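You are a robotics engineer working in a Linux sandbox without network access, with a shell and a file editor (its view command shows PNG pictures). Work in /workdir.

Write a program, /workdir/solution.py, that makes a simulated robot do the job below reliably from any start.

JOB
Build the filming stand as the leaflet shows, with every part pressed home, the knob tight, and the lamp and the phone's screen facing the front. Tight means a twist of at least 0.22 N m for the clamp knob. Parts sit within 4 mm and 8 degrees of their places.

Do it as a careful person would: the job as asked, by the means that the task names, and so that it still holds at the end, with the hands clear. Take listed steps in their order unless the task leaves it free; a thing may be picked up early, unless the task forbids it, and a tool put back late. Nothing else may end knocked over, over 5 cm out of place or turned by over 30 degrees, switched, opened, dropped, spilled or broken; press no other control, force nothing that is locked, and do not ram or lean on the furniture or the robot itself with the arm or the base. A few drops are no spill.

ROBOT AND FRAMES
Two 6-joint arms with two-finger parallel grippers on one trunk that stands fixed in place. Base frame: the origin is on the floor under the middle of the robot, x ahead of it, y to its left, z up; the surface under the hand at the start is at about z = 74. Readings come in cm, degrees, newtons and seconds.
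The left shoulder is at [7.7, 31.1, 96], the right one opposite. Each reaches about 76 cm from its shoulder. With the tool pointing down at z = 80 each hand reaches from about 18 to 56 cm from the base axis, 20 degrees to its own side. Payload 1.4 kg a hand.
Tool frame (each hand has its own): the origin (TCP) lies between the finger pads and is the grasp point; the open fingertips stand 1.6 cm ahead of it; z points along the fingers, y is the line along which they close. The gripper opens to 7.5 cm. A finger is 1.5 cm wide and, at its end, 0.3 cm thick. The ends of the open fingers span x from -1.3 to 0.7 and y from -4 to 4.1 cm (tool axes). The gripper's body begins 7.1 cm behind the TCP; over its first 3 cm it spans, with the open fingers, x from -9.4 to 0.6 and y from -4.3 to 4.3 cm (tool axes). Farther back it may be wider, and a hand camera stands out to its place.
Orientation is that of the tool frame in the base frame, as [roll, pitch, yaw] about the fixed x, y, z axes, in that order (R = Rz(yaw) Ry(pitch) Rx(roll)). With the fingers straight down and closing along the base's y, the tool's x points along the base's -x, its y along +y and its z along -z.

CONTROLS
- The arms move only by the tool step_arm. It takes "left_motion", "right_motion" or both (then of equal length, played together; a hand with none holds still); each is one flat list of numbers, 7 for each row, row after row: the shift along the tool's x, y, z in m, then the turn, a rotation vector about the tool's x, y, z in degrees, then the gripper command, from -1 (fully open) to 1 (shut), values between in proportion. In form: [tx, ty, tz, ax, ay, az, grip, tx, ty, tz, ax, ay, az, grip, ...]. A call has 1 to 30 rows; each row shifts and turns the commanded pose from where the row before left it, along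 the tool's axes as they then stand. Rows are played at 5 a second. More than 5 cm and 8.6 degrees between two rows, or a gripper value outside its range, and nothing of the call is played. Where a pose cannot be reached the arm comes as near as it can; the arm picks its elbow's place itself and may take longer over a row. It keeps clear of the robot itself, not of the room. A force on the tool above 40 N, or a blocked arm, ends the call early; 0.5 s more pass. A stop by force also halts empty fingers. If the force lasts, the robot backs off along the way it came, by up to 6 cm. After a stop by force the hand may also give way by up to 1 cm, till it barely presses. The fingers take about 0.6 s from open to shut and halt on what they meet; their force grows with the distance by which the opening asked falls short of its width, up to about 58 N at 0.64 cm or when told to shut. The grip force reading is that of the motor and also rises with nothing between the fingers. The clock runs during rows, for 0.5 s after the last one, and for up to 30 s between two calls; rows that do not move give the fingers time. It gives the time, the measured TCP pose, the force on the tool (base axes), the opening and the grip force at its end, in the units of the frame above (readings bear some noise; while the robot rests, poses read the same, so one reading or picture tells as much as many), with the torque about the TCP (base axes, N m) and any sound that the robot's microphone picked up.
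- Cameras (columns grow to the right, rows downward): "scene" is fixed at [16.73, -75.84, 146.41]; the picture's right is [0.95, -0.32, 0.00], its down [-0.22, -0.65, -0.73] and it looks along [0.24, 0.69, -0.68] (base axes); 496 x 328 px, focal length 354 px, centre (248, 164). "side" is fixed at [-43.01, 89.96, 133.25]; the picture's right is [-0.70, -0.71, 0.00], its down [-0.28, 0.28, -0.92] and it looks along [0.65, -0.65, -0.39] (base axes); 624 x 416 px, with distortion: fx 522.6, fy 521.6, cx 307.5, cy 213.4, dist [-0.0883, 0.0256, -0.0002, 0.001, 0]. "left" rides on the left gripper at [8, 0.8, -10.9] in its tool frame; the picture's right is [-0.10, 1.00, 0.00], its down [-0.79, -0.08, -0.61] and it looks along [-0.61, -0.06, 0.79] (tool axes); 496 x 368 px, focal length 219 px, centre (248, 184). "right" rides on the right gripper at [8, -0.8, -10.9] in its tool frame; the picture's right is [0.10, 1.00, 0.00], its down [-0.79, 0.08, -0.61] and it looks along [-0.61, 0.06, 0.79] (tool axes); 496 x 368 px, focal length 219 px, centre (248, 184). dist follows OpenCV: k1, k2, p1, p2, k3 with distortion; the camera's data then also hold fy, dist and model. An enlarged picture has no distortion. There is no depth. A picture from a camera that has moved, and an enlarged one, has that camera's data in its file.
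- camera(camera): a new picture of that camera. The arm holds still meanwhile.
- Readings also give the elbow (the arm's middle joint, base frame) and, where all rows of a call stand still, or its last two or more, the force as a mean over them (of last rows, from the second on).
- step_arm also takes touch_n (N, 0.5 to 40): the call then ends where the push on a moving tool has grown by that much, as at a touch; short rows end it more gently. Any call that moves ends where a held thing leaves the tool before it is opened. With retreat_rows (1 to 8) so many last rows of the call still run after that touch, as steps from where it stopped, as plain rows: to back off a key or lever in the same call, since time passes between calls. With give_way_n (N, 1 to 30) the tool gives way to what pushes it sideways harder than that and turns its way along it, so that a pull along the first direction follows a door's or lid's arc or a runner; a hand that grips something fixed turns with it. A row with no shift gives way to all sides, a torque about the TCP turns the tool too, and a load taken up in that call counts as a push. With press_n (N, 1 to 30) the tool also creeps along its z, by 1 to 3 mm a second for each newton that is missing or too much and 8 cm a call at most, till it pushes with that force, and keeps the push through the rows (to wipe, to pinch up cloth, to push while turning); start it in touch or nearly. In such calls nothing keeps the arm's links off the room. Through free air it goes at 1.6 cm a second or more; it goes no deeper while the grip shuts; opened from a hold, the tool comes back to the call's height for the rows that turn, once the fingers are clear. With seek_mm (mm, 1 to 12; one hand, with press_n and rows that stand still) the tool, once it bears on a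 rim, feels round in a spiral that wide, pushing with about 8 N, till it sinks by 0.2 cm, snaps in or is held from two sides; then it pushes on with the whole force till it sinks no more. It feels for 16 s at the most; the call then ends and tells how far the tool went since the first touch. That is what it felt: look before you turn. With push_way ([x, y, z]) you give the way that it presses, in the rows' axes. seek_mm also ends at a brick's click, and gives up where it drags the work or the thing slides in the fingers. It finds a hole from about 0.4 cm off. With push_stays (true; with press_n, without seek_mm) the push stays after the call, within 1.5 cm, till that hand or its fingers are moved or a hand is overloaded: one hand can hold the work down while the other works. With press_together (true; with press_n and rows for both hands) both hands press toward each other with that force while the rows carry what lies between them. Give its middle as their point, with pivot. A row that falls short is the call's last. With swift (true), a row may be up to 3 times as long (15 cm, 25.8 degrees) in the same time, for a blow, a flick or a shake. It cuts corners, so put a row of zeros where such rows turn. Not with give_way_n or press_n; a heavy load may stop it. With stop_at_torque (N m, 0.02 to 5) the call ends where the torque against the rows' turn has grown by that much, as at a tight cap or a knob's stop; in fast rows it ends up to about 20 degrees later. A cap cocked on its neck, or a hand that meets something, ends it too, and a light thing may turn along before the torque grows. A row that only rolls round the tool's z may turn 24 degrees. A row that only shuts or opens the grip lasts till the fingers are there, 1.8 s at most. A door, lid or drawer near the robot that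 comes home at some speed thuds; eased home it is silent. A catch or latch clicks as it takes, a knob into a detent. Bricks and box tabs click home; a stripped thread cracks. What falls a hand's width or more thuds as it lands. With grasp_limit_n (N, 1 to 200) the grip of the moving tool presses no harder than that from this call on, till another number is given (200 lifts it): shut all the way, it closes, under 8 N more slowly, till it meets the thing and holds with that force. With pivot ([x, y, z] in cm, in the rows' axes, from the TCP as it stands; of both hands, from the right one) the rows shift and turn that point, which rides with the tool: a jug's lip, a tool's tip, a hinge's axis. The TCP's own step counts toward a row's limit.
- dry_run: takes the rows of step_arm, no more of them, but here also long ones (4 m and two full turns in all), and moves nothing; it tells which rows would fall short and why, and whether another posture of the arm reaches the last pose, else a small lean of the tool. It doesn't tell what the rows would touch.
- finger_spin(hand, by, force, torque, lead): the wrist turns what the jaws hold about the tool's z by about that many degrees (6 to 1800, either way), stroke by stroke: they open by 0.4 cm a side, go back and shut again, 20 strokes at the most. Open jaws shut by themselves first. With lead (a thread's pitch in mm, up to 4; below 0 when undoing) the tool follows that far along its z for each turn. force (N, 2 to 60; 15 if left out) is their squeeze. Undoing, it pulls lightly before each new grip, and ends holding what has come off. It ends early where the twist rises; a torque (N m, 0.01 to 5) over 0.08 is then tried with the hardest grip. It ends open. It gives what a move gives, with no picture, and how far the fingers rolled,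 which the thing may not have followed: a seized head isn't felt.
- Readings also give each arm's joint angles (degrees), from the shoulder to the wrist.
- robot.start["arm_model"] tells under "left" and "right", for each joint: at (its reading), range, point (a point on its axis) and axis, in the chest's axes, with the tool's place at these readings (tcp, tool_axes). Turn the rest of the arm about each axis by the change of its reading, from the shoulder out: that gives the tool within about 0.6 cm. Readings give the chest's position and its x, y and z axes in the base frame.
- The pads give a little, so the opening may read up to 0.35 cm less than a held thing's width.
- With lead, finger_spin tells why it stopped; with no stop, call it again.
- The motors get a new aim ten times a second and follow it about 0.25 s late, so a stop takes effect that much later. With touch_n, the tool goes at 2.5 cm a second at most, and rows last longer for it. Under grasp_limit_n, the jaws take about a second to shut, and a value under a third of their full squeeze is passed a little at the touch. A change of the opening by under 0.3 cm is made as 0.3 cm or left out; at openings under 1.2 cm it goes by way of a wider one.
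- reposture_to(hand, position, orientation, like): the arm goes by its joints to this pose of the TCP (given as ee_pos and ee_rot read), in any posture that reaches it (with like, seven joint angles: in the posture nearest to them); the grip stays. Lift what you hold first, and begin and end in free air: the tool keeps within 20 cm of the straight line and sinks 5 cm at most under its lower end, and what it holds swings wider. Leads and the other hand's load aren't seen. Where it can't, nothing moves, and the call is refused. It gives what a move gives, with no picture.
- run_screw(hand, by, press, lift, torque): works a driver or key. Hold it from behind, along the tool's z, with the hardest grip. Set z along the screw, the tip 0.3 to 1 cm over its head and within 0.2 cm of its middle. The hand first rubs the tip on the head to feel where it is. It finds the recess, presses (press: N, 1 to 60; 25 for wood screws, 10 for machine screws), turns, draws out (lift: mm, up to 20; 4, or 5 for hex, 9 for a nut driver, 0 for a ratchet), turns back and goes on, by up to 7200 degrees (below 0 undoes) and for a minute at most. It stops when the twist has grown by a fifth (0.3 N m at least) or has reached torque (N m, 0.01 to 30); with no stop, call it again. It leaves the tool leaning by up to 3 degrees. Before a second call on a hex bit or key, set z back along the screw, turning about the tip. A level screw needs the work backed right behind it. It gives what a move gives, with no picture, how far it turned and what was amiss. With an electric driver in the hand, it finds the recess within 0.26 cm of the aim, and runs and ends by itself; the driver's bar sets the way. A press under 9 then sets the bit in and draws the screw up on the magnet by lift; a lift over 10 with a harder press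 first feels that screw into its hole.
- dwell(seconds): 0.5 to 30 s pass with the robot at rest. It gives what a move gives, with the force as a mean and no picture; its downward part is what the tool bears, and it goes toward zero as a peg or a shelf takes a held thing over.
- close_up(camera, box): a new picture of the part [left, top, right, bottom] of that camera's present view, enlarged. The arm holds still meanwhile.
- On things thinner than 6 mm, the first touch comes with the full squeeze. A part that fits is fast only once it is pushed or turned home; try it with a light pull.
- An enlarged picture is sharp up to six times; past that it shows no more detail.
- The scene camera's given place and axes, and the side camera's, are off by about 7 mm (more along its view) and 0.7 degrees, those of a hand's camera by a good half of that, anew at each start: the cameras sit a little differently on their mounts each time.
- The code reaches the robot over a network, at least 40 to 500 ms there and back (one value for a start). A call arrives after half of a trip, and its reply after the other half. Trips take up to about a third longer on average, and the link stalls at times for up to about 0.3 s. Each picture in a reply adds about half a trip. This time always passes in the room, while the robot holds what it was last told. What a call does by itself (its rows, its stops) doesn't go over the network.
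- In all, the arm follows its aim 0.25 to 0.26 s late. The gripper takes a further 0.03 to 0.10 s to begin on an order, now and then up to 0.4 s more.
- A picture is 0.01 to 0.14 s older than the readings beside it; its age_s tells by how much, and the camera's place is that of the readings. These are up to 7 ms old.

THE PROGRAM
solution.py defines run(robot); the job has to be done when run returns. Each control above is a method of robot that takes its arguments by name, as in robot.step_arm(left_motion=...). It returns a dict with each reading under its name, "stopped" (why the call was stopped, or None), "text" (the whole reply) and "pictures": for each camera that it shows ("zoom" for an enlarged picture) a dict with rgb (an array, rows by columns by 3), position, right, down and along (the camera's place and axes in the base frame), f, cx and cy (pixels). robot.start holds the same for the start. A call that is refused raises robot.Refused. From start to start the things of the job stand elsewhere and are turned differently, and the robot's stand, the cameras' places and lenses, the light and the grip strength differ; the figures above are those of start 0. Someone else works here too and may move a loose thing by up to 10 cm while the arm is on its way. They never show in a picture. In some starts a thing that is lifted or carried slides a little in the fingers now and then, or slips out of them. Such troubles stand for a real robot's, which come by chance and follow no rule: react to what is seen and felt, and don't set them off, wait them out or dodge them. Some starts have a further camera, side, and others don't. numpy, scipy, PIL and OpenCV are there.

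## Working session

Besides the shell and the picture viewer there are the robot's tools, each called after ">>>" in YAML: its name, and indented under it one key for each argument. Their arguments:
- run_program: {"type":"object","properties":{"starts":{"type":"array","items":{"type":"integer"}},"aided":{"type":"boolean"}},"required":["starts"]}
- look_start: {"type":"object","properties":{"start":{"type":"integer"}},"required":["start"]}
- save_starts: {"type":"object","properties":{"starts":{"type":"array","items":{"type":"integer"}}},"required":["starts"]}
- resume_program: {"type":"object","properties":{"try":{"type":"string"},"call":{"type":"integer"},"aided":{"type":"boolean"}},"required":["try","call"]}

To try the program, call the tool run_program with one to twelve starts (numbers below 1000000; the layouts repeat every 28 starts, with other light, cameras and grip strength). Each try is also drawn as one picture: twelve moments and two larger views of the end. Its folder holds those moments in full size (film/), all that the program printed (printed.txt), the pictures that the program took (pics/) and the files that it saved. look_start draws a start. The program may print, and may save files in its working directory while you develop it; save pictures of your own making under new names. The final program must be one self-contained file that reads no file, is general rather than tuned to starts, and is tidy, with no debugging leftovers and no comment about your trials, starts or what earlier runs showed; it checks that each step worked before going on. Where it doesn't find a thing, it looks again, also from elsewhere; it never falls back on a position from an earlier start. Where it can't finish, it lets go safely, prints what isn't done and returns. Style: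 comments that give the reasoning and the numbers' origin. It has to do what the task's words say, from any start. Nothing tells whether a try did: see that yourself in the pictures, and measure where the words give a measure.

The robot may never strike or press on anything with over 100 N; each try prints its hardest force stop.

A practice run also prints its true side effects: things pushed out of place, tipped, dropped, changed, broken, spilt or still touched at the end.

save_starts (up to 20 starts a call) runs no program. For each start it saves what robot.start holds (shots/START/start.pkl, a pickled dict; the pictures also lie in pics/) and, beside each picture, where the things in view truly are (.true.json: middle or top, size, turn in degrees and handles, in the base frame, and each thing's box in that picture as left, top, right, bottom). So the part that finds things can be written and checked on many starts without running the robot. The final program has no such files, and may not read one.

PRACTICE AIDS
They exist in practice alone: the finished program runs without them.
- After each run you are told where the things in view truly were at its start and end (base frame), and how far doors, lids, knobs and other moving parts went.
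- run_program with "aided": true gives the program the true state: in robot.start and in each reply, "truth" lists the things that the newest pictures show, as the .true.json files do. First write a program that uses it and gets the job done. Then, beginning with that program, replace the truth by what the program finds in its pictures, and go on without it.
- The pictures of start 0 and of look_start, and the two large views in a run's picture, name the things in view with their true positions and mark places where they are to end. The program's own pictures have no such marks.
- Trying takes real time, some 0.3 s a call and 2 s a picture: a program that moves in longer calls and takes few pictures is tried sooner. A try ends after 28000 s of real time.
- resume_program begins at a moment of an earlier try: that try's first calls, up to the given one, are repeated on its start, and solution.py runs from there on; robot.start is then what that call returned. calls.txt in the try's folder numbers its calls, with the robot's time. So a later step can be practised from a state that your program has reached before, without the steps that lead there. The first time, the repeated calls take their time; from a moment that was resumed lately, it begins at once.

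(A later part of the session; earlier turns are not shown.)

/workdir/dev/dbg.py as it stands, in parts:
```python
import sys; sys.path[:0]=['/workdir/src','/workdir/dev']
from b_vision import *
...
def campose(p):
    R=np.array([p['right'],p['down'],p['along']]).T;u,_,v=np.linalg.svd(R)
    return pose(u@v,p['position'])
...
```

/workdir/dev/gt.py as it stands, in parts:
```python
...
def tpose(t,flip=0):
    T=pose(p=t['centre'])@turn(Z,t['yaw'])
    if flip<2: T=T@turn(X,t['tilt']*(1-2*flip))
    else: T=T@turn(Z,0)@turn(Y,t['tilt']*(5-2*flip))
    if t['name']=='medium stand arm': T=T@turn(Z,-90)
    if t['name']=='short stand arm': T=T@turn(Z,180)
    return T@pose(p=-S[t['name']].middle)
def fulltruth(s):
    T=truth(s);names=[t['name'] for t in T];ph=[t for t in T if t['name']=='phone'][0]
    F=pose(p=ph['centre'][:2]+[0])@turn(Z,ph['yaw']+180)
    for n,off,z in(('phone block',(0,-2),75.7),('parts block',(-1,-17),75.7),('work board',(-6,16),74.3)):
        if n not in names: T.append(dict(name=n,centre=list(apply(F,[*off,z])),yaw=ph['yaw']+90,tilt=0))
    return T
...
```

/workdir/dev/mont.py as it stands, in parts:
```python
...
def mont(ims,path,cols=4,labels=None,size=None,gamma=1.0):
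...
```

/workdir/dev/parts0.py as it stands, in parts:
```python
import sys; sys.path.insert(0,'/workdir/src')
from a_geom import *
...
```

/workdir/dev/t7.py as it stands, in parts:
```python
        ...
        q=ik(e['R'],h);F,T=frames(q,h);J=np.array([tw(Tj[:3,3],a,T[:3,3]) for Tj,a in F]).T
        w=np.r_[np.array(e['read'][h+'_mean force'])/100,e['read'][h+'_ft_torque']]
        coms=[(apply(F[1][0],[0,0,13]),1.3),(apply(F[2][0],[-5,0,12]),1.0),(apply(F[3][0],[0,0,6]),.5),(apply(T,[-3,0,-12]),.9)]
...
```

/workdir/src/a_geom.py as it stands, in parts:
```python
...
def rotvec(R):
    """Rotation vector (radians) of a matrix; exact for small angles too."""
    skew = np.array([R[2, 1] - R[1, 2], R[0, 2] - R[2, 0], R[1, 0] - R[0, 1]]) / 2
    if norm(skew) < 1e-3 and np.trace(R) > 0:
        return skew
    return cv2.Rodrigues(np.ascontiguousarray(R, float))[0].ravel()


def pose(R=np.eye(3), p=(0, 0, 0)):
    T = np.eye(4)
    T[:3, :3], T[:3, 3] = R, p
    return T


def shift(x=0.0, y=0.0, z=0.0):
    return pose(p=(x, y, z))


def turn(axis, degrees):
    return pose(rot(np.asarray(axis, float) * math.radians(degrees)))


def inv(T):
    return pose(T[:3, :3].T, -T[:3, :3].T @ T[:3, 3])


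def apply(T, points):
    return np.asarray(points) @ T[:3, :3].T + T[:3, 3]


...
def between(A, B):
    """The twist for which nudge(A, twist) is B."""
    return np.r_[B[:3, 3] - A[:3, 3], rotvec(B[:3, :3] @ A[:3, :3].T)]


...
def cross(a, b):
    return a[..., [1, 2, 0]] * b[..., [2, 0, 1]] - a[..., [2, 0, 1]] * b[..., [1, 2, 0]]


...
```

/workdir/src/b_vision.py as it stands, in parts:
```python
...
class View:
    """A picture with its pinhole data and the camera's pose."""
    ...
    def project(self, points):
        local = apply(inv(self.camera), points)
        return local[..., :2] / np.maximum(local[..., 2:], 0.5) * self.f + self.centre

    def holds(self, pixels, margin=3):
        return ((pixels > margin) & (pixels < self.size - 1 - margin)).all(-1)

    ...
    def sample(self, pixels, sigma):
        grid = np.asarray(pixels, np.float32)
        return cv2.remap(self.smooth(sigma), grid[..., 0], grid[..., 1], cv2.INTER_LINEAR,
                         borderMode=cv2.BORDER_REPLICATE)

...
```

```bash
cd /workdir; cat > src/c_kinematics.py <<'E'
from b_vision import *

# --------------------------------------------------------------------------------------
# The arms' geometry, from robot.start["arm_model"]. Both arms are alike once joints 1, 5
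# and 6 of the left one are counted the other way round, and joint 5 from its middle.
# --------------------------------------------------------------------------------------
SIDES = {"left": 1, "right": -1}
FOOT, SHOULDER, UPPER_ARM, FOREARM, WRIST, TOOL = (6, 30, 96), 2.0, 26.4, (-6.0, 24.5), 7.4, (4.4, 16.62)
LINKS = [shift(SHOULDER), shift(z=UPPER_ARM), shift(FOREARM[0], 0, FOREARM[1]), shift(z=WRIST), np.eye(4),
         shift(TOOL[0], 0, TOOL[1])]
AXES = (2, 1, 1, 1, 0, 2)
# Joint 1 and joint 3 are held to less than their range: clear of the trunk and of the stretched elbow.
LOW, HIGH = np.array([-110, -60, 28, -88, -88, -118.0]), np.array([110, 110, 170, 88, 88, 118.0])


def foot(side):
    return np.array(FOOT, float) * (1, SIDES[side], 1)


def chain(q, side):
    """Frames of the six links and of the tool, for one row of joint angles or many."""
    q = np.radians(q)
    T, frames = pose(p=foot(side)), []
    for j, (axis, link) in enumerate(zip(AXES, LINKS)):
        a, b = (axis + 1) % 3, (axis + 2) % 3
        joint = np.tile(np.eye(4), q.shape[:-1] + (1, 1))
        joint[..., a, a] = joint[..., b, b] = np.cos(q[..., j])
        joint[..., b, a] = np.sin(q[..., j])
        joint[..., a, b] = -joint[..., b, a]
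        frames.append(T @ joint)
        T = frames[-1] @ link
    return np.stack(frames + [T], -3)


def forward(q, side):
    return chain(q, side)[..., 6, :, :]


def inverse(T, side):
    """Joint angles for one tool pose or many (elbow up); a pose too far off gives a straight elbow."""
    wrist = T[..., :3, 3] - T[..., :3, 0] * TOOL[0] - T[..., :3, 2] * TOOL[1] - foot(side)
    q1 = np.arctan2(wrist[..., 1], wrist[..., 0])
    c, s = np.cos(q1)[..., None], np.sin(q1)[..., None]
    radial, sideways = c * T[..., 0, :3] + s * T[..., 1, :3], c * T[..., 1, :3] - s * T[..., 0, :3]
    pitch = np.arctan2(radial[..., 2], T[..., 2, 2]) % (2 * math.pi)
    r = np.hypot(wrist[..., 0], wrist[..., 1]) - SHOULDER - WRIST * np.sin(pitch)
    z = wrist[..., 2] - WRIST * np.cos(pitch)
    fore = math.hypot(*FOREARM)
    bend = np.arccos(np.clip((r * r + z * z - UPPER_ARM ** 2 - fore ** 2) / (2 * UPPER_ARM * fore), -1, 1))
    q2 = np.arctan2(r, z) - np.arctan2(fore * np.sin(bend), UPPER_ARM + fore * np.cos(bend))
    q3 = bend - math.atan2(*FOREARM)
    q5, q6 = -np.arcsin(np.clip(sideways[..., 2], -1, 1)), np.arctan2(sideways[..., 0], sideways[..., 1])
    return np.degrees(np.stack([q1, q2, q3, pitch - q2 - q3, q5, q6], -1))


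def leeway(q):
    """Degrees left to the nearest joint limit; below zero, the pose is out of reach."""
    return np.minimum(q - LOW, HIGH - q).min(-1)


def joint_twists(frames, point):
    """Columns: the twist about the point that one degree of each joint gives."""
    axes = np.array([frames[j, :3, a] for j, a in enumerate(AXES)])
    return np.c_[cross(axes, point - frames[:6, :3, 3]), axes].T * math.pi / 180


def gravity_torques(frames, load=0.0):
    """N m on each joint, from rough link masses (kg) and a load at the TCP."""
    masses = [(1, (0, 0, 13), 1.3), (2, (-5, 0, 12), 1.0), (3, (0, 0, 6), 0.5), (6, (-3, 0, -12), 0.9), (6, (0, 0, 0), load)]
    torques = np.zeros(6)
    for link, centre, mass in masses:
        torques[:link + 1] -= (joint_twists(frames, apply(frames[link], centre))[2] * mass * 0.0981 * 180 / math.pi)[:link + 1]
    return torques


def euler_pose(position, angles):
    return shift(*position) @ turn(Z, angles[2]) @ turn(Y, angles[1]) @ turn(X, angles[0])


def euler_angles(T):
    return np.degrees([math.atan2(T[2, 1], T[2, 2]), -math.asin(T[2, 0]), math.atan2(T[1, 0], T[0, 0])])
E
cat > solution.py <<'E'
import sys; sys.path[:0]=['/workdir/src','/workdir/dev']
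from c_kinematics import *
import pickle
np.set_printoptions(precision=2,suppress=True,linewidth=200)
def run(robot):
    h='right';log=[];f=open('log.txt','w')
    class S: pass
    S.r=robot.start
    def T(): return euler_pose(S.r[h+'_ee_pos'],S.r[h+'_ee_rot'])
    def q(): return inverse(T(),h)
    S.C=T()
    def play(P,tag='',**kw):
        rows=[]
        for p in P:
            D=inv(S.C)@p;rows+=[*D[:3,3]/100,*np.degrees(rotvec(D[:3,:3])),1];S.C=p
        S.r=robot.step_arm(right_motion=[float(x) for x in rows],**kw);rec(tag)
    def rec(tag):
        log.append((tag,inverse(S.C,h),q(),S.r['t']))
        if not tag.startswith('_'): print(tag,S.r['t'],'C',S.C[:3,3],'T',T()[:3,3],'lag',inverse(S.C,h)-q(),S.r[h+'_ft_force'],S.r['stopped'],[(k,v) for k,v in S.r.items() if ' ' in k and k.split('_')[0] not in('left','right') and 'chest' not in k],file=f,flush=True)
    def goq(q1,n,tag='_',**kw):
        q0=inverse(S.C,h);play([forward(q0+(q1-q0)*i/n,h) for i in range(1,n+1)],tag,**kw)
    def repost(P):
        S.r=robot.reposture_to(hand=h,position=[float(x) for x in P[:3,3]],orientation=[float(x) for x in euler_angles(P)]);S.C=P;rec('repost')
    down=turn(Y,180)
    P0=shift(27,-5,92)@turn(Z,40)@turn(Y,-15)@down;q0=inverse(P0,h);repost(P0)
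    d=np.array([1,-1,-1,1,1,1.])
    def centre(tag):
        goq(q0,12);goq(q0+4*d,4);goq(q0,8);a=q();goq(q0-4*d,4);goq(q0,8);b=q()
        print('CENTRE',tag,(a+b)/2-q0,'half',(a-b)/2*d,'dp',forward((a+b)/2,h)[:3,3]-P0[:3,3],file=f,flush=True)
    centre('sync');centre('sync')
    x=0
    for s,n in((-1,18),(1,24),(-1,20)):
        for i in range(n):
            x+=s*.2;goq(q0+x*d,1,'_ramp')
    for n in(1,2,4,8,16):
        for s in(1,-1):
            goq(q0+s*3*d,3);goq(q0,n,f'speed{n} {s}');play([S.C]*3,' still')
    P1=shift(36,8,79)@turn(Z,40)@turn(Y,-15)@down
    for name,kw in(('touch',dict(touch_n=8)),('plain',{}),('press',dict(press_n=15))):
        repost(P0);goq(inverse(shift(z=8)@P1,h),10);goq(inverse(P1,h),5,'hover')
        if name=='press': play([S.C]*15,name,push_way=[float(x) for x in -P1[2,:3]],**kw)
        else: play([shift(z=-.5*i)@P1 for i in range(1,(21 if name=='touch' else 13))],name,**kw)
        print(S.r['text'][:400],file=f)
        play([S.C]*2,' zero');play([S.C]*2,' zero')
        S.C=T();C=S.C;play([shift(z=i)@C for i in range(1,11)],' up');centre(name)
    repost(P0);play([shift(0,0,3*i)@P0 for i in range(1,15)],'unreach');print(S.r['text'][:600],file=f)
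    play([S.C]*2,' zero');S.C=T();centre('unreach')
    pickle.dump(log,open('log.pkl','wb'))
E
```

```text
(no output)
```

>>> run_program:
  starts: [12]
  aided: true

```text
start 12: the program crashed; ended at 138 s after 116 calls; force stops 0; side effects: none; picture: runs/009_start12/film.png
truly, at the start (base frame, cm): stand base middle [52.1, 2.2, 76.3], turned -87.0 degrees; spacer sleeve middle [32.8, 18.2, 75.5], turned -154.0 degrees; short stand arm middle [55.4, 25.4, 75.6], turned 114.0 degrees; spacer sleeve middle [42.2, 43.1, 75.5], turned 119.0 degrees; long stand arm middle [46.9, 31.4, 75.6], turned -87.0 degrees; spacer sleeve middle [25.8, 24.6, 75.5], turned -62.0 degrees; medium stand arm middle [27.2, -2.9, 75.6], turned 23.0 degrees; phone middle [48.4, -12.1, 78.6], turned -177.0 degrees; shutter remote middle [32.4, -35.9, 75.4], turned 6.0 degrees; square column middle [31.4, -23.1, 75.9], turned 8.0 degrees; clamp knob middle [31.4, -13.9, 75.6], turned 3.0 degrees; microphone middle [34.9, -42.1, 75.1], turned 101.0 degrees; foam windscreen middle [27.5, -31.5, 76.1], turned 10.0 degrees; video lamp middle [48.3, -32.1, 78.7], turned -87.0 degrees; phone cradle middle [48.5, -15.9, 77.1], turned 3.0 degrees; work board middle [41.6, 3.6, 74.3], turned -87.0 degrees
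truly, at the end (base frame, cm): stand base middle [52.1, 2.2, 76.3], turned -87.0 degrees; spacer sleeve middle [32.8, 18.2, 75.5], turned -154.0 degrees; short stand arm middle [55.4, 25.4, 75.6], turned 114.0 degrees; spacer sleeve middle [42.2, 43.1, 75.5], turned 119.0 degrees; long stand arm middle [46.9, 31.4, 75.6], turned -87.0 degrees; spacer sleeve middle [25.8, 24.6, 75.5], turned -62.0 degrees; medium stand arm middle [27.2, -2.9, 75.6], turned 23.0 degrees; phone middle [48.4, -12.1, 78.6], turned -177.0 degrees; shutter remote middle [32.4, -35.9, 75.4], turned 6.0 degrees; square column middle [31.4, -23.1, 75.9], turned 8.0 degrees; clamp knob middle [31.4, -13.9, 75.6], turned 3.0 degrees; microphone middle [34.9, -42.1, 75.1], turned 101.0 degrees; foam windscreen middle [27.5, -31.5, 76.1], turned 10.0 degrees; video lamp middle [48.3, -32.1, 78.7], turned -87.0 degrees; phone cradle middle [48.5, -15.9, 77.1], turned 3.0 degrees; work board middle [41.6, 3.6, 74.3], turned -87.0 degrees
Traceback (most recent call last):
  File "solution.py", line 40, in run
    repost(P0);goq(inverse(shift(z=8)@P1,h),10);goq(inverse(P1,h),5,'hover')
    ~~~~~~^^^^
  File "solution.py", line 23, in repost
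    S.r=robot.reposture_to(hand=h,position=[float(x) for x in P[:3,3]],orientation=[float(x) for x in euler_angles(P)]);S.C=P;rec('repost')
        ~~~~~~~~~~~~~~~~~~^^^^^^^^^^^^^^^^^^^^^^^^^^^^^^^^^^^^^^^^^^^^^^^^^^^^^^^^^^^^^^^^^^^^^^^^^^^^^^^^^^^^^^^^^^^^^
Refused: it found no way there; nothing moved
```

```bash
cd /workdir; cat runs/009_start12/log.txt | cut -c1-260
```

```text
repost 1.1 C [27. -5. 92.] T [25.89 -5.6  91.5 ] lag [ 0.2  -1.53  0.81 -3.59  1.26 -2.82] [3.4, 5.6, 0.0] None []
CENTRE sync [-0.17  0.05  0.23  0.07 -0.06 -0.06] half [0.48 1.07 0.89 0.79 0.65 0.9 ] dp [-0.03 -0.17 -0.13]
CENTRE sync [ 0.04  0.12  0.07  0.19  0.06 -0.01] half [0.53 1.19 0.93 0.88 0.77 0.89] dp [-0.08 -0.09 -0.1 ]
speed1 1 80.9 C [27. -5. 92.] T [26.94 -4.98 92.87] lag [-0.5   1.12  0.66 -1.06 -1.04 -1.02] [-0.5, 0.8, 3.3] None [("right joints allow a turn about the tool's z of", [110.0, -130.0])]
 still 82.2 C [27. -5. 92.] T [26.98 -4.89 92.58] lag [-0.38  0.77  0.4  -0.45 -0.56 -0.43] [-1.8, -0.1, 2.9] None [("right joints allow a turn about the tool's z of", [110.0, -130.0])]
speed1 -1 84.5 C [27. -5. 92.] T [26.89 -5.32 90.73] lag [ 0.57 -1.61 -0.96  0.8   1.    1.17] [1.2, 0.1, -4.3] None [("right joints allow a turn about the tool's z of", [110.0, -130.0])]
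 still 85.8 C [27. -5. 92.] T [26.94 -5.3  91.07] lag [ 0.49 -1.2  -0.67  0.45  0.65  0.8 ] [0.6, -0.2, -3.2] None [("right joints allow a turn about the tool's z of", [110.0, -130.0])]
speed2 1 88.1 C [27. -5. 92.] T [27.03 -4.94 93.02] lag [-0.37  1.02  1.13 -1.39 -0.9  -0.9 ] [-1.0, 1.0, 2.3] None [("right joints allow a turn about the tool's z of", [110.0, -130.0])]
 still 89.4 C [27. -5. 92.] T [26.98 -4.89 92.92] lag [-0.34  1.02  0.89 -1.08 -0.52 -0.58] [-1.8, 0.4, 2.3] None [("right joints allow a turn about the tool's z of", [110.0, -130.0])]
speed2 -1 91.9 C [27. -5. 92.] T [26.84 -5.19 90.97] lag [ 0.39 -1.34 -0.73  0.61  0.99  0.9 ] [0.9, -0.7, -3.1] None [("right joints allow a turn about the tool's z of", [110.0, -130.0])]
 still 93.2 C [27. -5. 92.] T [26.78 -5.27 91.11] lag [ 0.2  -1.11 -0.67  0.24  0.46  0.33] [1.4, -0.3, -2.6] None [("right joints allow a turn about the tool's z of", [110.0, -130.0])]
speed4 1 96.0 C [27. -5. 92.] T [26.95 -5.01 92.84] lag [-0.29  1.11  0.61 -1.02 -0.67 -0.82] [-0.9, 1.0, 2.0] None [("right joints allow a turn about the tool's z of", [110.0, -130.0])]
 still 97.3 C [27. -5. 92.] T [27.   -4.95 92.79] lag [-0.24  1.03  0.57 -0.78 -0.52 -0.58] [-1.1, -0.7, 3.0] None [("right joints allow a turn about the tool's z of", [110.0, -130.0])]
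speed4 -1 100.0 C [27. -5. 92.] T [26.92 -5.3  90.9 ] lag [ 0.57 -1.33 -0.91  0.76  0.91  0.98] [0.6, -0.6, -2.4] None [("right joints allow a turn about the tool's z of", [110.0, -130.0])]
 still 101.3 C [27. -5. 92.] T [26.91 -5.34 90.94] lag [ 0.55 -1.24 -0.92  0.67  0.78  0.86] [1.5, -0.4, -4.3] None [("right joints allow a turn about the tool's z of", [110.0, -130.0])]
speed8 1 104.9 C [27. -5. 92.] T [27.03 -4.95 92.89] lag [-0.2   1.03  0.8  -1.   -0.48 -0.45] [-1.1, 0.8, 3.4] None [("right joints allow a turn about the tool's z of", [110.0, -130.0])]
 still 106.2 C [27. -5. 92.] T [27.08 -4.96 92.87] lag [-0.12  0.98  0.81 -0.95 -0.41 -0.17] [-0.2, 1.3, 3.6] None [("right joints allow a turn about the tool's z of", [110.0, -130.0])]
speed8 -1 109.9 C [27. -5. 92.] T [26.82 -5.4  90.88] lag [ 0.46 -1.16 -1.16  0.7   0.7   0.86] [0.7, -0.6, -4.2] None [("right joints allow a turn about the tool's z of", [110.0, -130.0])]
 still 111.2 C [27. -5. 92.] T [26.82 -5.39 91.01] lag [ 0.43 -0.92 -1.14  0.64  0.64  0.75] [0.8, 0.2, -3.7] None [("right joints allow a turn about the tool's z of", [110.0, -130.0])]
speed16 1 116.3 C [27. -5. 92.] T [26.96 -4.88 92.88] lag [-0.44  1.08  0.72 -0.9  -0.66 -0.67] [-2.3, 0.3, 3.4] None [("right joints allow a turn about the tool's z of", [110.0, -130.0])]
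 still 117.6 C [27. -5. 92.] T [26.98 -4.86 92.87] lag [-0.43  1.01  0.77 -0.88 -0.66 -0.66] [-1.5, 1.0, 3.8] None [("right joints allow a turn about the tool's z of", [110.0, -130.0])]
speed16 -1 122.8 C [27. -5. 92.] T [26.85 -5.48 90.88] lag [ 0.66 -1.23 -1.06  0.49  0.79  0.67] [0.3, -0.9, -3.5] None [("right joints allow a turn about the tool's z of", [110.0, -130.0])]
 still 124.0 C [27. -5. 92.] T [26.85 -5.46 90.9 ] lag [ 0.63 -1.16 -1.1   0.56  0.74  0.54] [2.4, -0.6, -4.3] None [("right joints allow a turn about the tool's z of", [110.0, -130.0])]
repost 124.9 C [27. -5. 92.] T [26.84 -5.38 90.96] lag [ 0.52 -1.16 -0.97  0.52  0.72  0.53] [0.7, -1.5, -3.2] None []
hover 127.9 C [36.  8. 79.] T [32.5   2.33 90.23] lag [  1.32  23.32 -13.26  -9.27   0.99   1.21] [0.2, -1.7, 1.7] None [('right hand out of reach, approached as far as the arm can', 'row 2 (row 2: the arm would meet the other arm; short by 1.6 cm and 0.0 degr
touch 129.0 C [36.  8. 69.] T [32.6   2.37 90.04] lag [  1.29  34.92 -11.3  -22.58   0.73   1.2 ] [0.1, -1.4, 2.7] None [('right hand out of reach, approached as far as the arm can', 'row 2 (row 2: the arm would meet the other arm; short by 0.5 cm and 0.0 degr
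t: 129.0
left_ee_pos: [30.33, 14.15, 96.54]
left_ee_rot: [179.8, 0.6, 179.4]
left_ft_force: [0.9, 0.4, 0.1]
left_ft_torque: [0.01, -0.01, 0.02]
left_width: 7.5
left_gripper_force: 0.0
left_joint angles: [29.2, 12.0, 0.0, 94.5, 73.1, 90.5, 28.6]
left_elbow: [12.49, 26.3, 121.79]
right_ee_pos: [32.6, 2.37, 90.04]
right_ee_rot: [179.4, 15.9, -140.1]
right_ft_force: [0.1, -1.4, 2.7]
right_ft_torque: [
 zero 130.1 C [36.  8. 69.] T [32.6   2.38 90.02] lag [  1.27  34.99 -11.45 -22.39   0.71   1.19] [0.6, -0.2, 1.9] None [("right joints allow a turn about the tool's z of", [110.0, 0.0])]
 zero 131.2 C [36.  8. 69.] T [32.59  2.38 90.01] lag [  1.27  34.91 -11.34 -22.52   0.73   1.18] [0.2, -0.8, 2.0] None [("right joints allow a turn about the tool's z of", [110.0, 0.0])]
 up 132.1 C [ 32.59   2.38 100.01] T [32.53  2.42 90.02] lag [ -0.1    0.27 -23.25  22.98   0.     0.  ] [-0.5, -2.3, 0.6] None [('right hand out of reach, approached as far as the arm can', 'row 1 (row 1: the arm would meet the other arm; short by 0.6 cm and 
CENTRE touch [  1.06  19.85 -19.89   0.18   0.69   1.13] half [-0.02 -0.01 -0.04 -0.04 -0.   -0.02] dp [ 5.01  6.98 -2.94]
```

```bash
cd /workdir; grep -E "^hover" runs/009_start12/log.txt | cut -c150-700; ./py - <<'E'
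s=open('solution.py').read()
s=s.replace("    P0=shift(27,-5,92)","    robot.reposture_to(hand='left',position=[25,45,96],orientation=[180,0,180])\n    P0=shift(27,-5,92)")
s=s.replace("for n in(1,2,4,8,16):","pickle.dump(log,open('log.pkl','wb'))\n    for n in():")
s=s.replace("""[(k,v) for k,v in S.r.items() if ' ' in k and""","""[(k,v) for k,v in S.r.items() if ' ' in k and 'joints' not in k and""").replace("print(S.r['text'][:400],file=f)","pass").replace(";print(S.r['text'][:600],file=f)","")
open('solution.py','w').write(s)
E
```

```text
pproached as far as the arm can', 'row 2 (row 2: the arm would meet the other arm; short by 1.6 cm and 0.0 degrees)'), ("right joints allow a turn about the tool's z of", [110.0, 0.0])]
```

>>> run_program:
  starts: [12]
  aided: true

```text
start 12: the program ran to its end; ended at 168 s after 118 calls; force stops 0; side effects: none; picture: runs/010_start12/film.png
truly, at the start (base frame, cm): stand base middle [52.1, 2.2, 76.3], turned -87.0 degrees; spacer sleeve middle [32.8, 18.2, 75.5], turned -154.0 degrees; short stand arm middle [55.4, 25.4, 75.6], turned 114.0 degrees; spacer sleeve middle [42.2, 43.1, 75.5], turned 119.0 degrees; long stand arm middle [46.9, 31.4, 75.6], turned -87.0 degrees; spacer sleeve middle [25.8, 24.6, 75.5], turned -62.0 degrees; medium stand arm middle [27.2, -2.9, 75.6], turned 23.0 degrees; phone middle [48.4, -12.1, 78.6], turned -177.0 degrees; shutter remote middle [32.4, -35.9, 75.4], turned 6.0 degrees; square column middle [31.4, -23.1, 75.9], turned 8.0 degrees; clamp knob middle [31.4, -13.9, 75.6], turned 3.0 degrees; microphone middle [34.9, -42.1, 75.1], turned 101.0 degrees; foam windscreen middle [27.5, -31.5, 76.1], turned 10.0 degrees; video lamp middle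 [48.3, -32.1, 78.7], turned -87.0 degrees; phone cradle middle [48.5, -15.9, 77.1], turned 3.0 degrees; work board middle [41.6, 3.6, 74.3], turned -87.0 degrees
truly, at the end (base frame, cm): stand base middle [52.1, 2.2, 76.3], turned -87.0 degrees; spacer sleeve middle [32.8, 18.2, 75.5], turned -154.0 degrees; short stand arm middle [55.4, 25.4, 75.6], turned 114.0 degrees; spacer sleeve middle [42.2, 43.1, 75.5], turned 119.0 degrees; long stand arm middle [46.9, 31.4, 75.6], turned -87.0 degrees; spacer sleeve middle [25.8, 24.6, 75.5], turned -62.0 degrees; medium stand arm middle [27.3, -2.9, 75.6], turned 23.0 degrees; phone middle [48.4, -12.1, 78.6], turned -177.0 degrees; shutter remote middle [32.4, -35.9, 75.4], turned 6.0 degrees; square column middle [31.4, -23.1, 75.9], turned 8.0 degrees; clamp knob middle [31.4, -13.9, 75.6], turned 3.0 degrees; microphone middle [34.9, -42.1, 75.1], turned 101.0 degrees; foam windscreen middle [27.5, -31.6, 76.1], turned -64.0 degrees; video lamp middle [48.3, -32.1, 78.7], turned -87.0 degrees; phone cradle middle [48.5, -15.9, 77.1], turned 3.0 degrees; work board middle [41.6, 3.6, 74.3], turned -87.0 degrees
```

```bash
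cd /workdir; cat runs/010_start12/log.txt | cut -c1-420; ./py - <<'E'
import pickle,numpy as np
np.set_printoptions(precision=2,suppress=True,linewidth=220)
L=[l for l in pickle.load(open('runs/010_start12/log.pkl','rb')) if l[0]=='_ramp']
q=np.array([l[2] for l in L]);c=np.array([l[1] for l in L])
for j in range(6): print(j+1,'dq',' '.join('%d'%round(100*x) for x in np.diff(q[:,j])),'\n  lag',(c-q)[[8,12,17,33,37,41,57,61],j])
E
```

```text
repost 2.6 C [27. -5. 92.] T [25.92 -5.56 91.5 ] lag [ 0.15 -1.66  0.96 -3.64  1.17 -2.78] [4.0, 5.8, 0.0] None []
CENTRE sync [-0.01  0.17 -0.03  0.14  0.06 -0.05] half [0.63 1.04 0.98 0.88 0.8  1.1 ] dp [-0.01 -0.06 -0.08]
CENTRE sync [0.02 0.12 0.07 0.09 0.09 0.08] half [0.53 1.08 1.   0.96 0.85 0.9 ] dp [-0.05 -0.07 -0.1 ]
repost 81.4 C [27. -5. 92.] T [26.79 -5.35 90.64] lag [ 0.42 -1.41 -1.42  1.13  0.83  0.92] [0.0, -0.2, -2.7] None []
hover 85.8 C [36.  8. 79.] T [36.05  7.91 80.27] lag [ 0.23  1.46  0.31 -1.48  0.41  0.24] [0.6, 0.9, 2.8] None []
touch 89.1 C [36.  8. 69.] T [36.43  8.46 76.87] lag [ 0.18  9.38  1.32 -9.41  0.37  0.14] [-0.1, -0.1, 1.6] stopped in row 13 (right hand): the force on the tool changed by as much as was asked; the commanded pose now lies on the row's line, as far along as the tool got [('stopped in row 13 (right hand)', "the force on the tool changed by as much as was asked; the commanded pose now lies on the row's line, as far al
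 zero 90.2 C [36.  8. 69.] T [36.43  8.46 76.88] lag [ 0.18  9.39  1.33 -9.42  0.37  0.14] [-0.2, -0.7, 1.4] None []
 zero 91.2 C [36.  8. 69.] T [36.43  8.46 76.88] lag [ 0.18  9.39  1.33 -9.42  0.37  0.14] [-0.2, 0.0, 0.7] None []
 up 93.9 C [36.43  8.46 86.88] T [36.41  8.23 84.81] lag [ 0.15 -1.94 -1.15  1.67  0.07  0.26] [1.2, -0.3, -3.3] None []
CENTRE touch [ 0.33  0.31  0.47 -0.38  0.22  0.28] half [0.39 1.02 0.97 0.85 0.72 0.76] dp [-0.18  0.01 -0.37]
repost 105.6 C [27. -5. 92.] T [26.71 -5.26 90.86] lag [ 0.05 -1.27 -1.06  0.67  0.39  0.37] [0.5, 0.1, -4.7] None []
hover 110.0 C [36.  8. 79.] T [36.07  7.97 80.21] lag [ 0.17  1.25  0.56 -1.53  0.38  0.47] [0.8, 0.3, 2.5] None []
plain 113.2 C [36.  8. 73.] T [36.37  8.42 76.61] lag [ 0.1   3.79  1.59 -4.3   0.3   0.44] [0.8, 1.0, 12.1] None []
 zero 114.3 C [36.  8. 73.] T [36.37  8.43 76.61] lag [ 0.09  3.77  1.62 -4.31  0.3   0.44] [0.5, -0.1, 12.2] None []
 zero 115.4 C [36.  8. 73.] T [36.37  8.43 76.61] lag [ 0.09  3.77  1.62 -4.31  0.3   0.44] [0.3, 0.0, 12.4] None []
 up 118.0 C [36.37  8.43 86.61] T [35.92  7.74 81.15] lag [ 0.1  -3.71 -5.73  6.8   0.05  0.06] [0.5, -0.3, -2.6] None []
CENTRE plain [ 0.44  2.58  4.92 -6.09  0.44  0.68] half [0.39 0.98 0.98 0.9  0.81 0.82] dp [-0.37 -0.18 -3.41]
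repost 129.6 C [27. -5. 92.] T [27.13 -4.79 91.11] lag [ 0.03 -0.87 -1.07  2.08  0.21  0.13] [0.4, -1.0, -1.8] None []
hover 134.0 C [36.  8. 79.] T [36.11  7.99 80.32] lag [ 0.22  1.36  0.61 -1.57  0.47  0.53] [-0.2, -0.5, 1.8] None []
press 137.7 C [36.  8. 79.] T [36.28  8.37 76.54] lag [ 0.12 -2.41 -1.55  5.07  0.48  0.37] [-5.2, -7.2, 15.4] None []
 zero 138.8 C [36.  8. 79.] T [36.28  8.37 76.53] lag [ 0.09 -2.44 -1.51  5.05  0.37  0.33] [-4.2, -6.6, 15.9] None []
 zero 139.9 C [36.  8. 79.] T [36.28  8.37 76.53] lag [ 0.09 -2.44 -1.51  5.05  0.37  0.33] [-4.4, -6.2, 15.9] None []
 up 142.6 C [36.28  8.37 86.53] T [35.9   7.66 80.2 ] lag [ 0.17 -4.41 -6.53  8.41  0.08  0.24] [0.1, -0.6, -3.8] None []
CENTRE press [ 0.49  3.23  6.03 -8.01  0.4   0.76] half [0.49 1.27 0.65 0.67 0.68 0.95] dp [-0.36 -0.09 -4.19]
repost 154.4 C [27. -5. 92.] T [27.34 -4.64 91.2 ] lag [ 0.05 -0.93 -0.83  2.37  0.04  0.17] [0.0, -1.1, -2.1] None []
unreach 156.3 C [ 27.  -5. 134.] T [ 27.45  -4.78 108.86] lag [  0.35  12.4  -51.02  40.98   0.14   0.55] [-3.4, -5.9, -6.2] None [('right hand out of reach, approached as far as the arm can', 'row 6 (row 6: joint 4 at its end (1 is at the shoulder); short by 1.4 cm and 0.0 degrees)')]
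 zero 157.4 C [ 27.  -5. 134.] T [ 27.35  -4.89 108.73] lag [  0.36  12.15 -50.95  40.45   0.19   0.61] [-2.9, -6.4, -7.1] None []
CENTRE unreach [ 0.23 -0.22  0.67  1.25  0.07  0.43] half [0.31 0.96 0.94 0.72 0.52 0.6 ] dp [-0.66 -0.57 -0.22]
1 dq -9 -14 -10 -1 -10 -11 -26 -26 -5 -11 -27 -16 -37 -5 -34 -7 -22 -9 4 13 4 14 -2 12 27 18 41 -2 59 -1 11 17 24 42 0 17 40 13 24 6 15 -2 2 -15 -7 -10 -5 -21 -19 -19 -15 -3 -35 -23 -23 -26 -8 -13 -32 -14 -12 
  lag [-0.24 -0.44 -0.39  0.52  0.33  0.55 -0.36 -0.45]
2 dq 2 0 -1 2 -4 14 -13 6 1 5 19 2 19 -3 65 3 -4 43 3 -1 5 1 0 -2 -5 6 -5 -1 -30 -3 -54 6 -55 -14 -6 -17 2 -54 -5 -27 -18 3 -7 -2 -1 -1 5 -6 7 4 3 0 42 2 -2 60 10 3 31 -3 51 
  lag [ 0.56  1.09  1.3  -0.94 -1.38 -1.14  0.89  0.87]
3 dq 4 0 4 0 9 -17 34 0 27 12 -2 7 12 70 -4 9 44 -8 -3 -5 -6 -8 0 -5 4 -13 -17 -49 -4 -21 3 -47 -1 -11 -7 -16 -67 1 -23 -24 0 -9 9 5 1 3 -6 14 -7 3 21 5 24 34 21 9 -5 65 7 22 1 
  lag [ 0.41  0.76  0.46 -0.95 -0.75 -1.09  0.88  0.72]
4 dq -7 0 -5 -2 -7 13 -52 -2 -28 -18 1 -1 -10 -55 -13 -3 -39 3 2 7 1 9 0 27 1 21 16 40 10 35 -8 41 7 12 14 15 42 8 29 23 10 16 -12 -5 0 -3 -1 -10 -13 -23 -35 -8 -21 -29 -20 -23 5 -58 -22 -10 -5 
  lag [-0.48 -0.83 -0.63  0.45  0.42  0.51 -0.87 -0.74]
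5 dq 0 -1 -12 0 -10 -2 -9 -42 -1 0 -21 -17 -65 1 -17 -17 -5 -16 9 1 1 11 -1 0 6 36 23 3 56 10 11 -1 17 47 5 12 44 36 8 12 15 0 0 -11 1 -2 -6 -10 -18 -30 -9 -18 -31 -15 -11 -38 -1 -2 -32 -7 -27 
  lag [-0.4  -0.8  -0.77  0.78  0.5   0.59 -0.61 -0.73]
6 dq 1 -4 -10 -1 0 -1 -16 -44 -5 -1 -36 -25 -6 -34 -2 -27 -21 -7 -6 3 4 4 -2 12 27 37 10 8 57 10 9 -3 42 21 19 35 -1 30 33 24 14 8 -8 -5 2 -10 -25 -1 -38 -9 -5 -32 -12 -12 -42 -43 2 -3 -40 -23 -1 
  lag [-0.34 -0.47 -0.57  0.61  0.66  0.45 -0.46 -0.6 ]
```

```bash
cd /workdir
cat > solution.py <<'E'
import sys; sys.path[:0]=['/workdir/src','/workdir/dev']
from c_kinematics import *
import pickle
np.set_printoptions(precision=2,suppress=True,linewidth=200)
def run(robot):
    h='right';log=[];f=open('log.txt','w');rng=np.random.default_rng(0)
    class S: pass
    S.r=robot.start
    def T(): return euler_pose(S.r[h+'_ee_pos'],S.r[h+'_ee_rot'])
    def q(): return inverse(T(),h)
    S.C=T()
    def play(Q,**kw):
        rows=[]
        for p in forward(np.array(Q),h):
            D=inv(S.C)@p;rows+=[*D[:3,3]/100,*np.degrees(rotvec(D[:3,:3])),1];S.C=p
        S.r=robot.step_arm(right_motion=[float(x) for x in rows],**kw)
        if S.r['stopped'] or any('out of reach' in k for k in S.r): print('STOP',S.r['text'][-400:],file=f)
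    def ramp(q1,n):
        q0=inverse(S.C,h);return [q0+(q1-q0)*i/n for i in range(1,n+1)]
    def repost(P):
        S.r=robot.reposture_to(hand=h,position=[float(x) for x in P[:3,3]],orientation=[float(x) for x in euler_angles(P)]);S.C=P
    down=turn(Y,180);F=np.array([.55,1.08,.98,.9,.8,.95]);d=np.array([1,-1,1,1,1,1.])
    robot.reposture_to(hand='left',position=[25,45,96],orientation=[180,0,180])
    P0=shift(36,8,88)@turn(Z,40)@turn(Y,-15)@down;q0=inverse(P0,h);repost(P0)
    pats={'alt8':[2.2*(-1)**i*(1-i/10) for i in range(10)],'alt3':[3*(-1)**i*(1-i/12) for i in range(12)],'hold2':[2*(-1)**(i//2)*(1-(i//2)/7) for i in range(12)],
          'const':[1.6*(-1)**i for i in range(8)]+[1.3,-1.1,.9,-.7]}
    for name,pat in pats.items():
        R=[];Pp=[]
        for k in range(8):
            g=q0+rng.normal(0,1.0,6)
            play(ramp(g,2)+[g+a*F*d for a in pat]+[g]);R.append(g-q());Pp.append(T()[:3,3]-forward(g,h)[:3,3])
        print(name,'mean',np.mean(R,0),'sd',np.std(R,0),'pos',np.mean(Pp,0),np.std(Pp,0),file=f,flush=True)
    K=np.radians([80,80,80,10,10,10])
    for tilt,yaw in((5,50),(35,50),(30,-40)):
        P1=shift(36,8,80)@turn(Z,yaw)@turn(Y,-tilt)@turn(Z,yaw*0)@down
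        play(ramp(inverse(shift(z=5)@P1,h),20))
        play([inverse(shift(z=5-.3*i)@P1,h) for i in range(1,31)]+[])
        play([inverse(shift(z=-4-.2*i)@P1,h) for i in range(1,3)])
        qa=q();Ta=T();J=joint_twists(chain(qa,h),Ta[:3,3])[:3]*180/math.pi/100
        print('tilt',tilt,'q',qa,'T',Ta[:3,3],'deg per 10 N',J.T@[0,0,-10]/K,file=f)
        for n in(0,4,8,12,16,20,24,12,0):
            g=qa+J.T@[0,0,-n]/K;play(ramp(g,4)+[g]*2)
            print(' ',n,'dq',q()-qa,'dT',between(Ta,T())*[1,1,1,57,57,57],S.r[h+'_mean force'],S.r[h+'_ft_torque'],file=f,flush=True)
        play(ramp(inverse(shift(z=6)@P1,h),8))
E
```

```text
(no output)
```

>>> run_program:
  starts: [12]
  aided: true

```text
start 12: the program ran to its end; ended at 214 s after 73 calls; force stops 0; side effects: none; picture: runs/011_start12/film.png
truly, at the start (base frame, cm): stand base middle [52.1, 2.2, 76.3], turned -87.0 degrees; spacer sleeve middle [32.8, 18.2, 75.5], turned -154.0 degrees; short stand arm middle [55.4, 25.4, 75.6], turned 114.0 degrees; spacer sleeve middle [42.2, 43.1, 75.5], turned 119.0 degrees; long stand arm middle [46.9, 31.4, 75.6], turned -87.0 degrees; spacer sleeve middle [25.8, 24.6, 75.5], turned -62.0 degrees; medium stand arm middle [27.2, -2.9, 75.6], turned 23.0 degrees; phone middle [48.4, -12.1, 78.6], turned -177.0 degrees; shutter remote middle [32.4, -35.9, 75.4], turned 6.0 degrees; square column middle [31.4, -23.1, 75.9], turned 8.0 degrees; clamp knob middle [31.4, -13.9, 75.6], turned 3.0 degrees; microphone middle [34.9, -42.1, 75.1], turned 101.0 degrees; foam windscreen middle [27.5, -31.5, 76.1], turned 10.0 degrees; video lamp middle [48.3, -32.1, 78.7], turned -87.0 degrees; phone cradle middle [48.5, -15.9, 77.1],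 turned 3.0 degrees; work board middle [41.6, 3.6, 74.3], turned -87.0 degrees
truly, at the end (base frame, cm): stand base middle [52.1, 2.2, 76.3], turned -87.0 degrees; spacer sleeve middle [32.8, 18.2, 75.5], turned -154.0 degrees; short stand arm middle [55.4, 25.4, 75.6], turned 114.0 degrees; spacer sleeve middle [42.2, 43.1, 75.5], turned 119.0 degrees; long stand arm middle [46.9, 31.4, 75.6], turned -87.0 degrees; spacer sleeve middle [25.8, 24.6, 75.5], turned -62.0 degrees; medium stand arm middle [27.2, -2.9, 75.6], turned 23.0 degrees; phone middle [48.4, -12.1, 78.6], turned -177.0 degrees; shutter remote middle [32.4, -35.9, 75.4], turned 6.0 degrees; square column middle [31.4, -23.1, 75.9], turned 8.0 degrees; clamp knob middle [31.4, -13.9, 75.6], turned 3.0 degrees; microphone middle [34.9, -42.1, 75.1], turned 101.0 degrees; foam windscreen middle [27.5, -31.4, 76.1], turned 83.0 degrees; video lamp middle [48.3, -32.1, 78.7], turned -87.0 degrees; phone cradle middle [48.5, -15.9, 77.1], turned 3.0 degrees; work board middle [41.6, 3.6, 74.3], turned -87.0 degrees
```

```bash
cd /workdir; cat runs/011_start12/log.txt | cut -c1-300
```

```text
alt8 mean [-0.11  0.16 -0.2  -0.19 -0.13 -0.18] sd [0.09 0.42 0.19 0.26 0.09 0.04] pos [-0.14 -0.07  0.03] [0.1  0.12 0.39]
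alt3 mean [-0.11  0.26 -0.27  0.03 -0.05 -0.09] sd [0.09 0.48 0.27 0.15 0.07 0.1 ] pos [-0.11  0.    0.09] [0.13 0.1  0.44]
hold2 mean [-0.03 -0.06 -0.31  0.1  -0.02 -0.  ] sd [0.06 0.22 0.37 0.17 0.07 0.11] pos [-0.09 -0.07 -0.19] [0.05 0.12 0.23]
const mean [-0.16 -0.69  0.21 -0.16 -0.07 -0.07] sd [0.17 0.61 0.4  0.33 0.15 0.19] pos [-0.13  0.02 -0.47] [0.11 0.16 0.53]
tilt 5 q [51.76 65.91 50.81 57.2   0.53  2.15] T [36.23  8.38 76.77] deg per 10 N [ 0.    3.36  1.63 -1.05  0.01  0.01]
  0 dq [ 0.09 -0.17  0.2  -0.23  0.12  0.09] dT [-0.01  0.07  0.05  0.09 -0.2  -0.01] [-0.58, -1.14, 0.9] [-0.03, 0.02, 0.03]
  4 dq [ 0.09 -0.    0.14 -0.23  0.11  0.08] dT [-0.02  0.05 -0.06  0.01 -0.14 -0.01] [0.09, 0.42, 2.86] [-0.09, 0.04, -0.01]
  8 dq [ 0.2   0.45  0.2  -0.24  0.09  0.1 ] dT [-0.21 -0.03 -0.45 -0.37  0.18  0.09] [-1.64, -2.29, 6.54] [-0.06, 0.07, 0.04]
  12 dq [ 0.27  0.44  0.38 -0.52  0.11  0.17] dT [-0.25  0.03 -0.53 -0.29  0.12  0.09] [5.07, 5.78, 11.58] [-0.22, 0.24, 0.03]
  16 dq [ 0.31  0.45  0.56 -0.61  0.1   0.11] dT [-0.31  0.   -0.61 -0.37  0.18  0.19] [-0.01, -0.41, 14.09] [-0.12, 0.13, 0.0]
  20 dq [ 0.23  0.65  0.5  -0.65 -0.01  0.13] dT [-0.29 -0.04 -0.75 -0.38  0.32  0.1 ] [-1.28, -2.01, 17.66] [-0.15, 0.1, 0.0]
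  24 dq [ 0.32  0.91  0.19 -0.49 -0.01  0.13] dT [-0.35  0.02 -0.83 -0.46  0.39  0.2 ] [1.84, 2.34, 21.65] [-0.26, 0.26, 0.03]
  12 dq [ 0.28  0.58  0.14 -0.32  0.1   0.18] dT [-0.26  0.03 -0.54 -0.37  0.18  0.09] [4.58, 5.56, 11.43] [-0.22, 0.16, 0.0]
  0 dq [0.17 0.08 0.01 0.13 0.2  0.07] dT [-0.12 -0.01 -0.06 -0.28 -0.02  0.08] [-4.56, -5.92, 0.03] [0.04, -0.02, -0.03]
tilt 35 q [ 52.3   41.46 103.09  -1.     1.9    2.57] T [36.44  8.8  77.38] deg per 10 N [ 0.    3.39  2.14  6.15 -0.16  0.  ]
  0 dq [ 0.13 -0.07 -0.08 -0.04  0.12  0.01] dT [ 0.    0.12  0.11  0.1  -0.19  0.04] [-1.06, -2.46, 2.38] [-0.04, 0.03, 0.01]
  4 dq [ 0.21  0.09 -0.11  0.02  0.06  0.09] dT [-0.11  0.13 -0.02  0.   -0.    0.1 ] [-0.97, -2.74, 4.8] [0.06, 0.02, 0.02]
  8 dq [ 0.25  0.15 -0.01  0.06 -0.12  0.12] dT [-0.24  0.11 -0.13 -0.05  0.25  0.22] [-1.97, -2.94, 8.8] [0.08, 0.04, 0.03]
  12 dq [ 0.32  0.38 -0.26  0.68 -0.21  0.2 ] dT [-0.4   0.05 -0.3  -0.44  0.7   0.28] [-2.12, -2.83, 11.47] [0.05, 0.03, 0.04]
  16 dq [ 0.37  0.55 -0.43  1.06 -0.4   0.26] dT [-0.54  0.04 -0.43 -0.64  1.09  0.39] [-1.4, -1.45, 15.21] [0.02, 0.04, 0.07]
  20 dq [ 0.4   0.6  -0.21  0.98 -0.43  0.37] dT [-0.66 -0.04 -0.57 -0.74  1.28  0.35] [-0.08, -0.39, 18.79] [-0.02, 0.02, 0.09]
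  24 dq [ 0.46  0.9  -0.26  1.32 -0.63  0.44] dT [-0.87 -0.13 -0.85 -1.08  1.79  0.46] [-0.02, -0.48, 22.65] [-0.02, 0.07, 0.06]
  12 dq [ 0.38  0.52 -0.72  1.19 -0.08  0.26] dT [-0.38  0.11 -0.28 -0.65  0.77  0.22] [-0.69, -0.87, 13.3] [-0.03, 0.07, 0.08]
  0 dq [ 0.22  0.15 -0.72  0.79  0.4   0.02] dT [ 0.02  0.15  0.11 -0.36 -0.11 -0.04] [0.3, -0.2, 3.09] [-0.09, 0.11, 0.02]
tilt 30 q [57.15 62.56 58.34 62.01 29.19 98.09] T [36.16  8.77 76.7 ] deg per 10 N [ 0.    3.36  1.68 -0.35 -2.46 -0.05]
  0 dq [ 0.06  0.08 -0.83  0.21  0.07 -0.04] dT [ 0.16  0.3   0.28  0.4  -0.34  0.09] [-3.9, -8.33, 1.1] [0.03, 0.0, 0.02]
  4 dq [ 0.12  0.41 -0.77  0.23 -0.18  0.14] dT [-0.02  0.26 -0.03  0.26  0.04 -0.  ] [-1.13, -3.6, 4.12] [0.04, 0.04, 0.05]
  8 dq [ 0.16  0.6  -0.95  0.39 -0.3   0.34] dT [-0.08  0.28 -0.12  0.26  0.17 -0.15] [-2.44, -6.04, 7.48] [-0.08, 0.1, 0.01]
  12 dq [ 0.19  0.61 -0.77  0.07 -0.49  0.3 ] dT [-0.13  0.35 -0.22  0.46  0.26 -0.1 ] [1.28, 1.57, 11.6] [-0.16, 0.13, 0.03]
  16 dq [ 0.15  0.86 -0.97  0.32 -0.63  0.25] dT [-0.19  0.28 -0.35  0.26  0.57 -0.1 ] [-2.45, -5.27, 14.58] [-0.09, 0.07, 0.04]
  20 dq [ 0.29  1.25 -1.48  0.61 -0.75  0.28] dT [-0.3   0.39 -0.47  0.19  0.76  0.01] [-1.93, -4.87, 18.63] [-0.09, 0.09, 0.07]
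  24 dq [ 0.16  1.4  -1.54  0.62 -0.77  0.3 ] dT [-0.23  0.31 -0.57  0.12  0.81 -0.14] [-1.0, -3.07, 22.29] [-0.16, 0.1, 0.05]
  12 dq [ 0.11  1.07 -1.59  0.74 -0.43  0.21] dT [-0.06  0.3  -0.25  0.13  0.42 -0.1 ] [-0.96, -1.73, 12.0] [-0.09, 0.12, -0.03]
  0 dq [ 0.16  0.83 -1.73  1.14  0.18  0.42] dT [ 0.06  0.24  0.06 -0.13 -0.15 -0.2 ] [-0.71, -2.65, 1.82] [0.07, 0.04, 0.0]
```

```bash
cd /workdir
cat > dev/t9.py <<'E'
from fd2 import *
ims=[]
for s in range(28):
    st=pickle.load(open(f'shots/{s}/start.pkl','rb'));p=st['pictures']['scene'];v=View(p,campose(p))
    B=tpose([t for t in fulltruth(s) if t['name']=='work board'][0]);k=2.4
    gx,gy=np.meshgrid(np.arange(-80,80,1/k),np.arange(60,-45,-1/k));Pw=apply(B,np.dstack([gx,gy,gx*0]))
    im=np.where(v.holds(v.project(Pw))[...,None],v.sample(v.project(Pw),.5),0).astype(np.uint8)
    im=(255*(im/255.)**.7).astype(np.uint8)
    for y in(17.5,-17.5,30,-30): im[int((60-y)*k),::4]=(255,0,0) if abs(y)<20 else (0,255,0)
    for x in(-42,42): im[::4,int((80+x)*k)]=(255,0,0)
    ims.append(im)
mont(ims,'v/a.png',5,list(range(28)))
E
./py dev/t9.py
```

```text
(no output)
```

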